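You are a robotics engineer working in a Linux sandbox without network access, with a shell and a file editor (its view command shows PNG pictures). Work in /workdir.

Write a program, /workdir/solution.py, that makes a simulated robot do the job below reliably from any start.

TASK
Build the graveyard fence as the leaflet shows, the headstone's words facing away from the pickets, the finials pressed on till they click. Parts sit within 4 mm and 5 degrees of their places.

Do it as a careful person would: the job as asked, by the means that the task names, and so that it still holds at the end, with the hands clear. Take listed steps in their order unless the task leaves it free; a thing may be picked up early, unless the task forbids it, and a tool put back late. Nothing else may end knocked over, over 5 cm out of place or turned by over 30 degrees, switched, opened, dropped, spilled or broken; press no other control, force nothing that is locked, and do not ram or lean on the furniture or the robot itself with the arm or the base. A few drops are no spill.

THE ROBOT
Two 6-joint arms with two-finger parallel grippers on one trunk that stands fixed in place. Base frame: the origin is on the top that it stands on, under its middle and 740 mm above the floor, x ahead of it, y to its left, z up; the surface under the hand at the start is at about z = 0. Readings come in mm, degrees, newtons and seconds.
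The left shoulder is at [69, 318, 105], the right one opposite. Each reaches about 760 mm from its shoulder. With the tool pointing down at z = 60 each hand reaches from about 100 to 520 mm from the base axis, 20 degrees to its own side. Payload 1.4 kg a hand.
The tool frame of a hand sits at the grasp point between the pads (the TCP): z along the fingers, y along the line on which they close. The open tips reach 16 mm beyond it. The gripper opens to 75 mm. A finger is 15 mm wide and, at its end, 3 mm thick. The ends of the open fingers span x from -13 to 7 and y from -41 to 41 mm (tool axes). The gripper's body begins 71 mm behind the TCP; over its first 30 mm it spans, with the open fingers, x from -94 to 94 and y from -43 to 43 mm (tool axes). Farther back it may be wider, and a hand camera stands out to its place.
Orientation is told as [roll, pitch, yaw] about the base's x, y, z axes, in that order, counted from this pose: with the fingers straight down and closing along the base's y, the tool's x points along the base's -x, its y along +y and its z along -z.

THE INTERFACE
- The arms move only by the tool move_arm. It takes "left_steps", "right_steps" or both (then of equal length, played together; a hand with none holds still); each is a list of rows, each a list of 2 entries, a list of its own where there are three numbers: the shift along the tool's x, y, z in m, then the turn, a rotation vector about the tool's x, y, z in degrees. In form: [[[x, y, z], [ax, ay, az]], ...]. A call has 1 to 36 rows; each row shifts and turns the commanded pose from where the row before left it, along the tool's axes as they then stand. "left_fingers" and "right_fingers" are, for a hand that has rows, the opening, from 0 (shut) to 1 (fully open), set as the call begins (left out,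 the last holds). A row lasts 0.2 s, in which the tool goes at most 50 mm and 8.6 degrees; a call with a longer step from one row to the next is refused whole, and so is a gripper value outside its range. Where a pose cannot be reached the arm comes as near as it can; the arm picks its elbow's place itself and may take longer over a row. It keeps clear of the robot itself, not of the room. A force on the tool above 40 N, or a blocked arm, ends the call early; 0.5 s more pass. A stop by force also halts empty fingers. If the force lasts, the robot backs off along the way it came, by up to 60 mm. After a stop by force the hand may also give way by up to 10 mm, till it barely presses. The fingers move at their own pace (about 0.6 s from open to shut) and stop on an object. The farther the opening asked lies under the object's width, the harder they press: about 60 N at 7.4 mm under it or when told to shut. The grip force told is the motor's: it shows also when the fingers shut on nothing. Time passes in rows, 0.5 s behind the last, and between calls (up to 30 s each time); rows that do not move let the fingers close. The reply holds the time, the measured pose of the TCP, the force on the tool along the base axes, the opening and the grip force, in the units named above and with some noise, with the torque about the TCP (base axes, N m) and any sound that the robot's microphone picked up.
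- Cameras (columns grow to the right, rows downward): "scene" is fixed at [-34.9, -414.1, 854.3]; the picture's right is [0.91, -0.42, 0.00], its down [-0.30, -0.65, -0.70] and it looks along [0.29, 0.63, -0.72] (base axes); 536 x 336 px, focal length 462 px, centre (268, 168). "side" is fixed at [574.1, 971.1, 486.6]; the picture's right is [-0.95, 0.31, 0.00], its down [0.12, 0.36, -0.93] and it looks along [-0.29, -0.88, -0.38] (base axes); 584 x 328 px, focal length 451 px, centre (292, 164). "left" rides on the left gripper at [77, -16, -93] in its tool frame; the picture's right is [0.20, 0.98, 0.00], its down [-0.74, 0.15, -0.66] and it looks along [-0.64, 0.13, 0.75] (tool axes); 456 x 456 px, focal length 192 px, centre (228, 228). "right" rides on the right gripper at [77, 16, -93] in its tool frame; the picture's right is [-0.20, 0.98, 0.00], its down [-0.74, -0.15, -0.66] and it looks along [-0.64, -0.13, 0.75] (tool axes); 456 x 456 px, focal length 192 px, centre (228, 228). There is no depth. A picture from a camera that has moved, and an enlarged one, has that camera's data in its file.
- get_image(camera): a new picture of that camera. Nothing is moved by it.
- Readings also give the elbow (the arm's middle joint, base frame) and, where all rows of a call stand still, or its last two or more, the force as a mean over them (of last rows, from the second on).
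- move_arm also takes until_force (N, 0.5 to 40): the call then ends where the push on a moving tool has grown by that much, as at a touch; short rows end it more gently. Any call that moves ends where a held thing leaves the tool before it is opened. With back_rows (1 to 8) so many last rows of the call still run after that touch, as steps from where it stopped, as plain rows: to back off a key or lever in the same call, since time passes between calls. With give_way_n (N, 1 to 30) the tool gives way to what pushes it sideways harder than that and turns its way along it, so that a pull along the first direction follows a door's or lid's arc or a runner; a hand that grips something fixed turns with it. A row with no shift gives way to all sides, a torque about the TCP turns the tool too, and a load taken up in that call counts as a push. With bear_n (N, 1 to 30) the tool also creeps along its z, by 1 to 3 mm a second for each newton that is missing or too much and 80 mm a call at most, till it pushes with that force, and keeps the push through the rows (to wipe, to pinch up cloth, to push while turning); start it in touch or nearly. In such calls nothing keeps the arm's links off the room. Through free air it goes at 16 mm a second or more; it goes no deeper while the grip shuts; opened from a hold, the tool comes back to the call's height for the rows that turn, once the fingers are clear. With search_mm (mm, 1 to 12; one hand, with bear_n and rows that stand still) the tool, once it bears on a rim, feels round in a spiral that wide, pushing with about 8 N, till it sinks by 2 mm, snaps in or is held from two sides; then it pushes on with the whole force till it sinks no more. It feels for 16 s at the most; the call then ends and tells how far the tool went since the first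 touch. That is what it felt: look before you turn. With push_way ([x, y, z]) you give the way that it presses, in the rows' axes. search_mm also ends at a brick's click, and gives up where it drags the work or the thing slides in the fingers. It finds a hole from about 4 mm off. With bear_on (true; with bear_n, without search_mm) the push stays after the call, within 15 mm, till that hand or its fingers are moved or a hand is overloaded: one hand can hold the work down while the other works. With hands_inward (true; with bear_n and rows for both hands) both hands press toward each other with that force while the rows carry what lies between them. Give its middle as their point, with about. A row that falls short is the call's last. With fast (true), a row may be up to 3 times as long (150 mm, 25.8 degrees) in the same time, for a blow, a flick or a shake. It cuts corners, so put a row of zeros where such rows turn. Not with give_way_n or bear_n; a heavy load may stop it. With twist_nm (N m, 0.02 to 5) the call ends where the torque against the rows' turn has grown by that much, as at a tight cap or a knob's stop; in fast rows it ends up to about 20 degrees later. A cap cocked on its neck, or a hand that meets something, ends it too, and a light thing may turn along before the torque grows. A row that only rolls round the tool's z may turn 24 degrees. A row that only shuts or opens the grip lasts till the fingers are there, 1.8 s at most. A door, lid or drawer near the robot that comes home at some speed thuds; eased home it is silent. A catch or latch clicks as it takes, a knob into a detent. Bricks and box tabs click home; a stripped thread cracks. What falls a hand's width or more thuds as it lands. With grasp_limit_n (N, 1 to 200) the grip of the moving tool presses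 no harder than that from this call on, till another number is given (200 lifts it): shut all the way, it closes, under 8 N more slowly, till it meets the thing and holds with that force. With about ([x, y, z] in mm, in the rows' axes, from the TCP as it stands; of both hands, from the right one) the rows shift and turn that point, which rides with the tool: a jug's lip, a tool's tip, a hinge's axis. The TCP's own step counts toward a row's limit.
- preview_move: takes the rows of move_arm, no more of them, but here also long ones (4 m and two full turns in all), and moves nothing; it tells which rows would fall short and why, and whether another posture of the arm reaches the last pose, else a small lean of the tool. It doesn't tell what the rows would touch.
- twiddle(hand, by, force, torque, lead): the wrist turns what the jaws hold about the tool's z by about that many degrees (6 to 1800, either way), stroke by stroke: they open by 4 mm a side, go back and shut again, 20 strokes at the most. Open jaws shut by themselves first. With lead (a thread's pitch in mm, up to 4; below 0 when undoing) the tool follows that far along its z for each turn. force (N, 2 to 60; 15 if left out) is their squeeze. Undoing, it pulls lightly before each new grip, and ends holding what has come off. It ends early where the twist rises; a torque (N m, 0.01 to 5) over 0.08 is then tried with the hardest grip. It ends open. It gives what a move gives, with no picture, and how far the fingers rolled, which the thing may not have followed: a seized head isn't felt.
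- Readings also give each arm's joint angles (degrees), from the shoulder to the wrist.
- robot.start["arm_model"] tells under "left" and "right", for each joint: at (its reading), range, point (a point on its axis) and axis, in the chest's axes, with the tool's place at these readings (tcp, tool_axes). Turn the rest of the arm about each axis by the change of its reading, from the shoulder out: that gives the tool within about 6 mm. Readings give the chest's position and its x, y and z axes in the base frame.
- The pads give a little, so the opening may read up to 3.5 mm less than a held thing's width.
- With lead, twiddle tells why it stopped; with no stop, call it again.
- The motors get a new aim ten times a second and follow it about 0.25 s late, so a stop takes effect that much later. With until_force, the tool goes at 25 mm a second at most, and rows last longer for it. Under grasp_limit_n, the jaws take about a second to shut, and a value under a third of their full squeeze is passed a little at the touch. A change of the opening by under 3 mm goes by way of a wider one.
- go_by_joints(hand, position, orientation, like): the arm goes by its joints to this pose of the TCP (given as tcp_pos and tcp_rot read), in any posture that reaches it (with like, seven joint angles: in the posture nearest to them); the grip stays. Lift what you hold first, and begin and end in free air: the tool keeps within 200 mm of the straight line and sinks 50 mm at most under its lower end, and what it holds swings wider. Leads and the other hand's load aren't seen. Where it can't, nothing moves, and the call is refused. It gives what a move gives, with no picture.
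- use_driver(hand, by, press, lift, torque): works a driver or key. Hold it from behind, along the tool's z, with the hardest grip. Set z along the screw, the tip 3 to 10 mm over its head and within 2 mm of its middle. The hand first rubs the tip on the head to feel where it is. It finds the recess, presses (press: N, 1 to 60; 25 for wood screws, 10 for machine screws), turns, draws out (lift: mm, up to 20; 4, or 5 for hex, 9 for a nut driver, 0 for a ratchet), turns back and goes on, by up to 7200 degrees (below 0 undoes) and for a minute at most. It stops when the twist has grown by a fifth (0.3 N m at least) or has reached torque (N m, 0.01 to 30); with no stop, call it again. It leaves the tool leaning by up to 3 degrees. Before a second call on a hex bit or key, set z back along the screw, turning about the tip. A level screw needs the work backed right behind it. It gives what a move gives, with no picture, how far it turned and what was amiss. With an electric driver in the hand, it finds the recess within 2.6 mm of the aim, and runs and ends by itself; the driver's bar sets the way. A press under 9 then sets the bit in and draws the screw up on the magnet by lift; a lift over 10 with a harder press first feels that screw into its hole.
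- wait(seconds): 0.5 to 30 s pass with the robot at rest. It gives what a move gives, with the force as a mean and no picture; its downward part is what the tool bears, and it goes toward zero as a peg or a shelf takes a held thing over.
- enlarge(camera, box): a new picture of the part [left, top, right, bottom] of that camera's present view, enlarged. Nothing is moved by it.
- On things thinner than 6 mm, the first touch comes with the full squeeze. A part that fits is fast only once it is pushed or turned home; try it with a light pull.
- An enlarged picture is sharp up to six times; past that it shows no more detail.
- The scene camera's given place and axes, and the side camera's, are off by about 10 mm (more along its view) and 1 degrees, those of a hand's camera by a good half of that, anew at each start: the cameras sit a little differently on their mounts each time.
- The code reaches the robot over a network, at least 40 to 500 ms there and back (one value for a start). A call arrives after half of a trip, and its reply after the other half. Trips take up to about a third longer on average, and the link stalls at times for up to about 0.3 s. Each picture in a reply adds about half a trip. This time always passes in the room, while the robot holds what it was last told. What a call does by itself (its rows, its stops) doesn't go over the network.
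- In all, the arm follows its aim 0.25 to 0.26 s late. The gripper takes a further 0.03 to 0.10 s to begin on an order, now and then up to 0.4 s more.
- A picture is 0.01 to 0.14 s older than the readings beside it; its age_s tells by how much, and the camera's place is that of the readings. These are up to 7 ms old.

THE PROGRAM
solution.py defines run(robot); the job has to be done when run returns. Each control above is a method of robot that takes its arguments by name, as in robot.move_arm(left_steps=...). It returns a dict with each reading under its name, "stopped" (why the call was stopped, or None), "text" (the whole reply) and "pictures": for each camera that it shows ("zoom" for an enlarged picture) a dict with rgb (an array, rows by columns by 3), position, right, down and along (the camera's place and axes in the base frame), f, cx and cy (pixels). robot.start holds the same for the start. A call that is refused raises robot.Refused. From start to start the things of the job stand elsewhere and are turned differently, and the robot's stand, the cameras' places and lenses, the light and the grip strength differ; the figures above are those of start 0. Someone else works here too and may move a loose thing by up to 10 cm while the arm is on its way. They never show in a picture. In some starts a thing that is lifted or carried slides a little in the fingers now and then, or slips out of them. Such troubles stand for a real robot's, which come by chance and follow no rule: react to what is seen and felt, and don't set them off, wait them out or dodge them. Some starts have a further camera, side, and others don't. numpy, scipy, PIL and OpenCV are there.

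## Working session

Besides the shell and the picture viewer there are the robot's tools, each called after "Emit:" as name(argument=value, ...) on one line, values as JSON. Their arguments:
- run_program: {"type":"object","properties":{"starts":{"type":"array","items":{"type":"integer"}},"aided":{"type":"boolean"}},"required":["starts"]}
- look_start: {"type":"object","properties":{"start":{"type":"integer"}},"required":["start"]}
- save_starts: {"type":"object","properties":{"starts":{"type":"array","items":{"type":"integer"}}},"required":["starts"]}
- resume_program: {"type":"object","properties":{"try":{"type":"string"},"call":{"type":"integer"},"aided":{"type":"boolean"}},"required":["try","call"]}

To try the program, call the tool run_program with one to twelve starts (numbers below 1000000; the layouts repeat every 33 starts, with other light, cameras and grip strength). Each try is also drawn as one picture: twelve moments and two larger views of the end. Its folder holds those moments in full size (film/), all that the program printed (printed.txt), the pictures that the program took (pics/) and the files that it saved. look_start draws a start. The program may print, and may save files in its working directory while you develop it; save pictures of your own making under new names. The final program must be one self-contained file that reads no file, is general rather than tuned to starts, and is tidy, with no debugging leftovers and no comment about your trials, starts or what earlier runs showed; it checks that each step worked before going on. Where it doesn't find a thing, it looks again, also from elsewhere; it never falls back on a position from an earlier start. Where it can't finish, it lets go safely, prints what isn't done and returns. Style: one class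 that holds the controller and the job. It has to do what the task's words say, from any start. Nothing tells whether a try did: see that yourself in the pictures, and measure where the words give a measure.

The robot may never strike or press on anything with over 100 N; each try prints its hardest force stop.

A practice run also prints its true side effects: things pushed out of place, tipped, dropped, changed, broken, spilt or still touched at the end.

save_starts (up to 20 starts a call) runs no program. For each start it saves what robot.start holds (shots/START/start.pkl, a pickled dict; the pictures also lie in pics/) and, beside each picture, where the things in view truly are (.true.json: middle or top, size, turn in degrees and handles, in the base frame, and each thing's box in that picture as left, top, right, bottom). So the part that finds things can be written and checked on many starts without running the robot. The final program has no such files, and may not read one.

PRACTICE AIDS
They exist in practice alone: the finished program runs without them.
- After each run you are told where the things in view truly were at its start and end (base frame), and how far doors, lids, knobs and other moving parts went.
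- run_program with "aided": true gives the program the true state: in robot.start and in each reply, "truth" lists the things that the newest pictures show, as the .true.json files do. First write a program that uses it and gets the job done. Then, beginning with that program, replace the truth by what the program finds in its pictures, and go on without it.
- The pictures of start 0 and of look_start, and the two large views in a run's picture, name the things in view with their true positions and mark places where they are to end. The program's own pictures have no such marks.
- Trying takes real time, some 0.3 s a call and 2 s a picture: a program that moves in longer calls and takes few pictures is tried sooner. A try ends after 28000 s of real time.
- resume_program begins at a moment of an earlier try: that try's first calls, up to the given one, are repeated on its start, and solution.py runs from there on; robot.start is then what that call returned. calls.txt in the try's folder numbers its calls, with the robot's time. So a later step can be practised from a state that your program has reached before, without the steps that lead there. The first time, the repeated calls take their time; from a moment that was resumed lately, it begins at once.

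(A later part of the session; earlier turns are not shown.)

View /workdir/v/overlay.png

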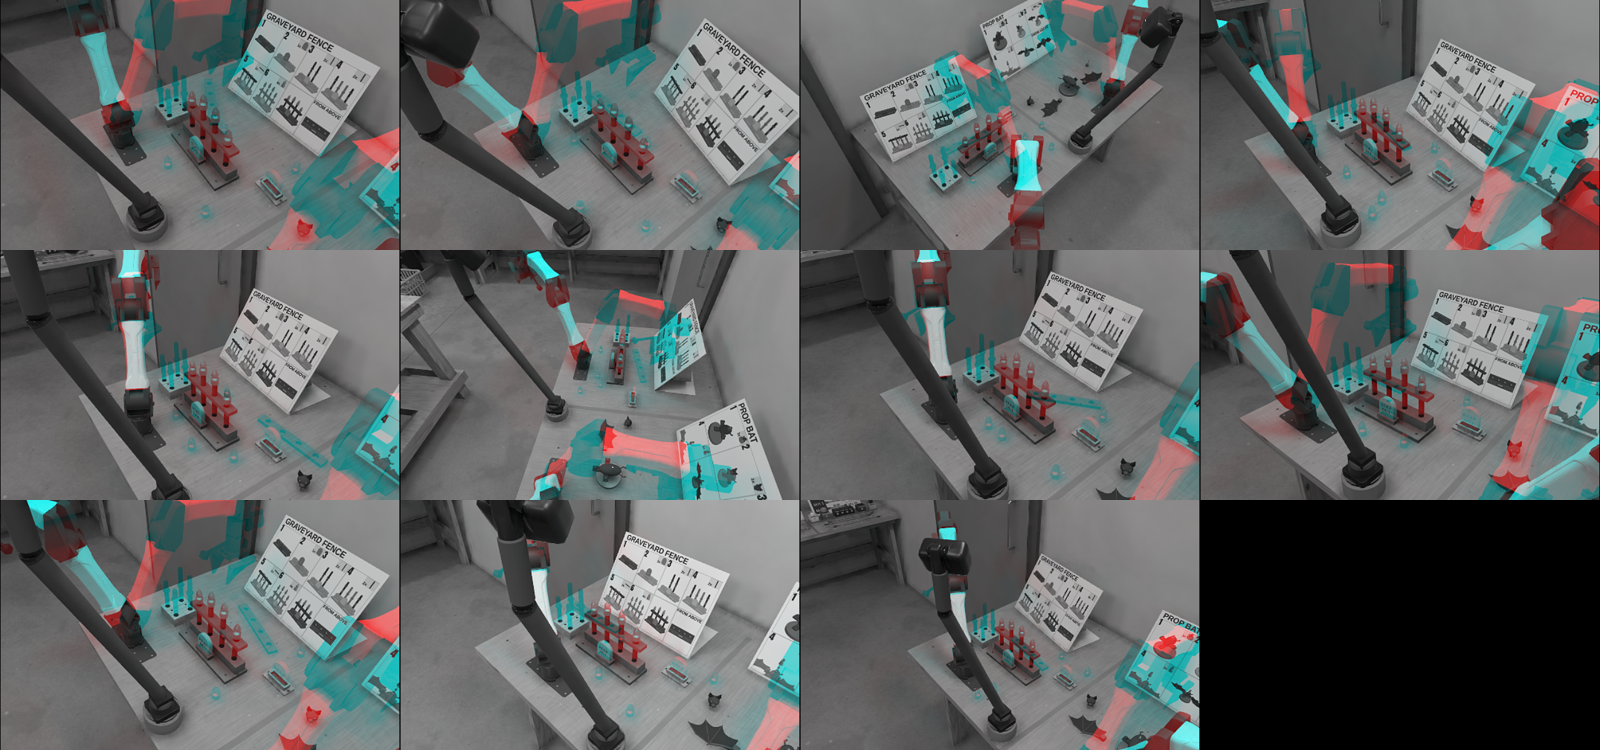

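View /workdir/runs/064_start780/film.png

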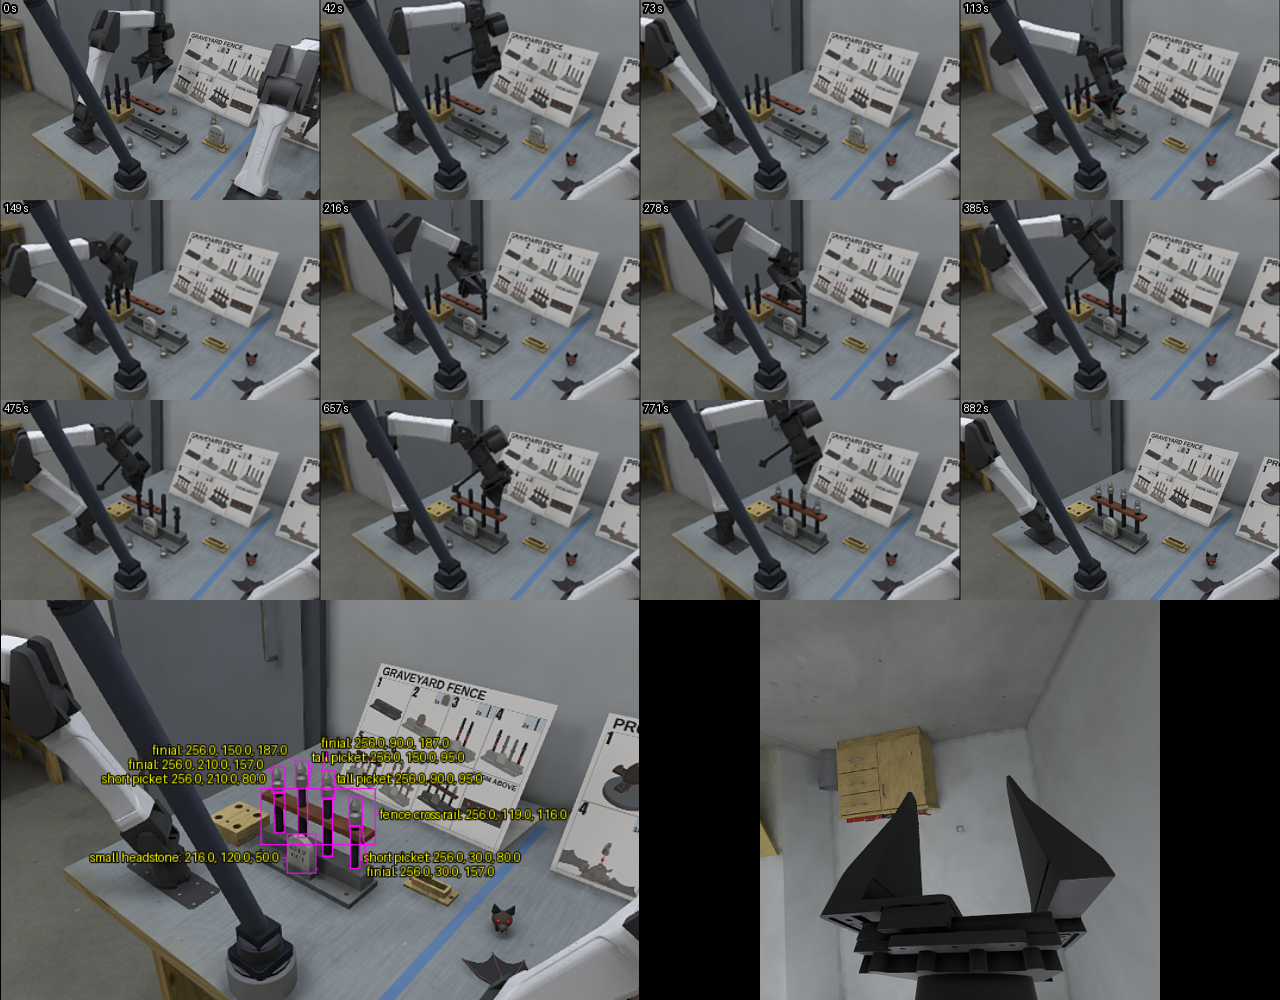

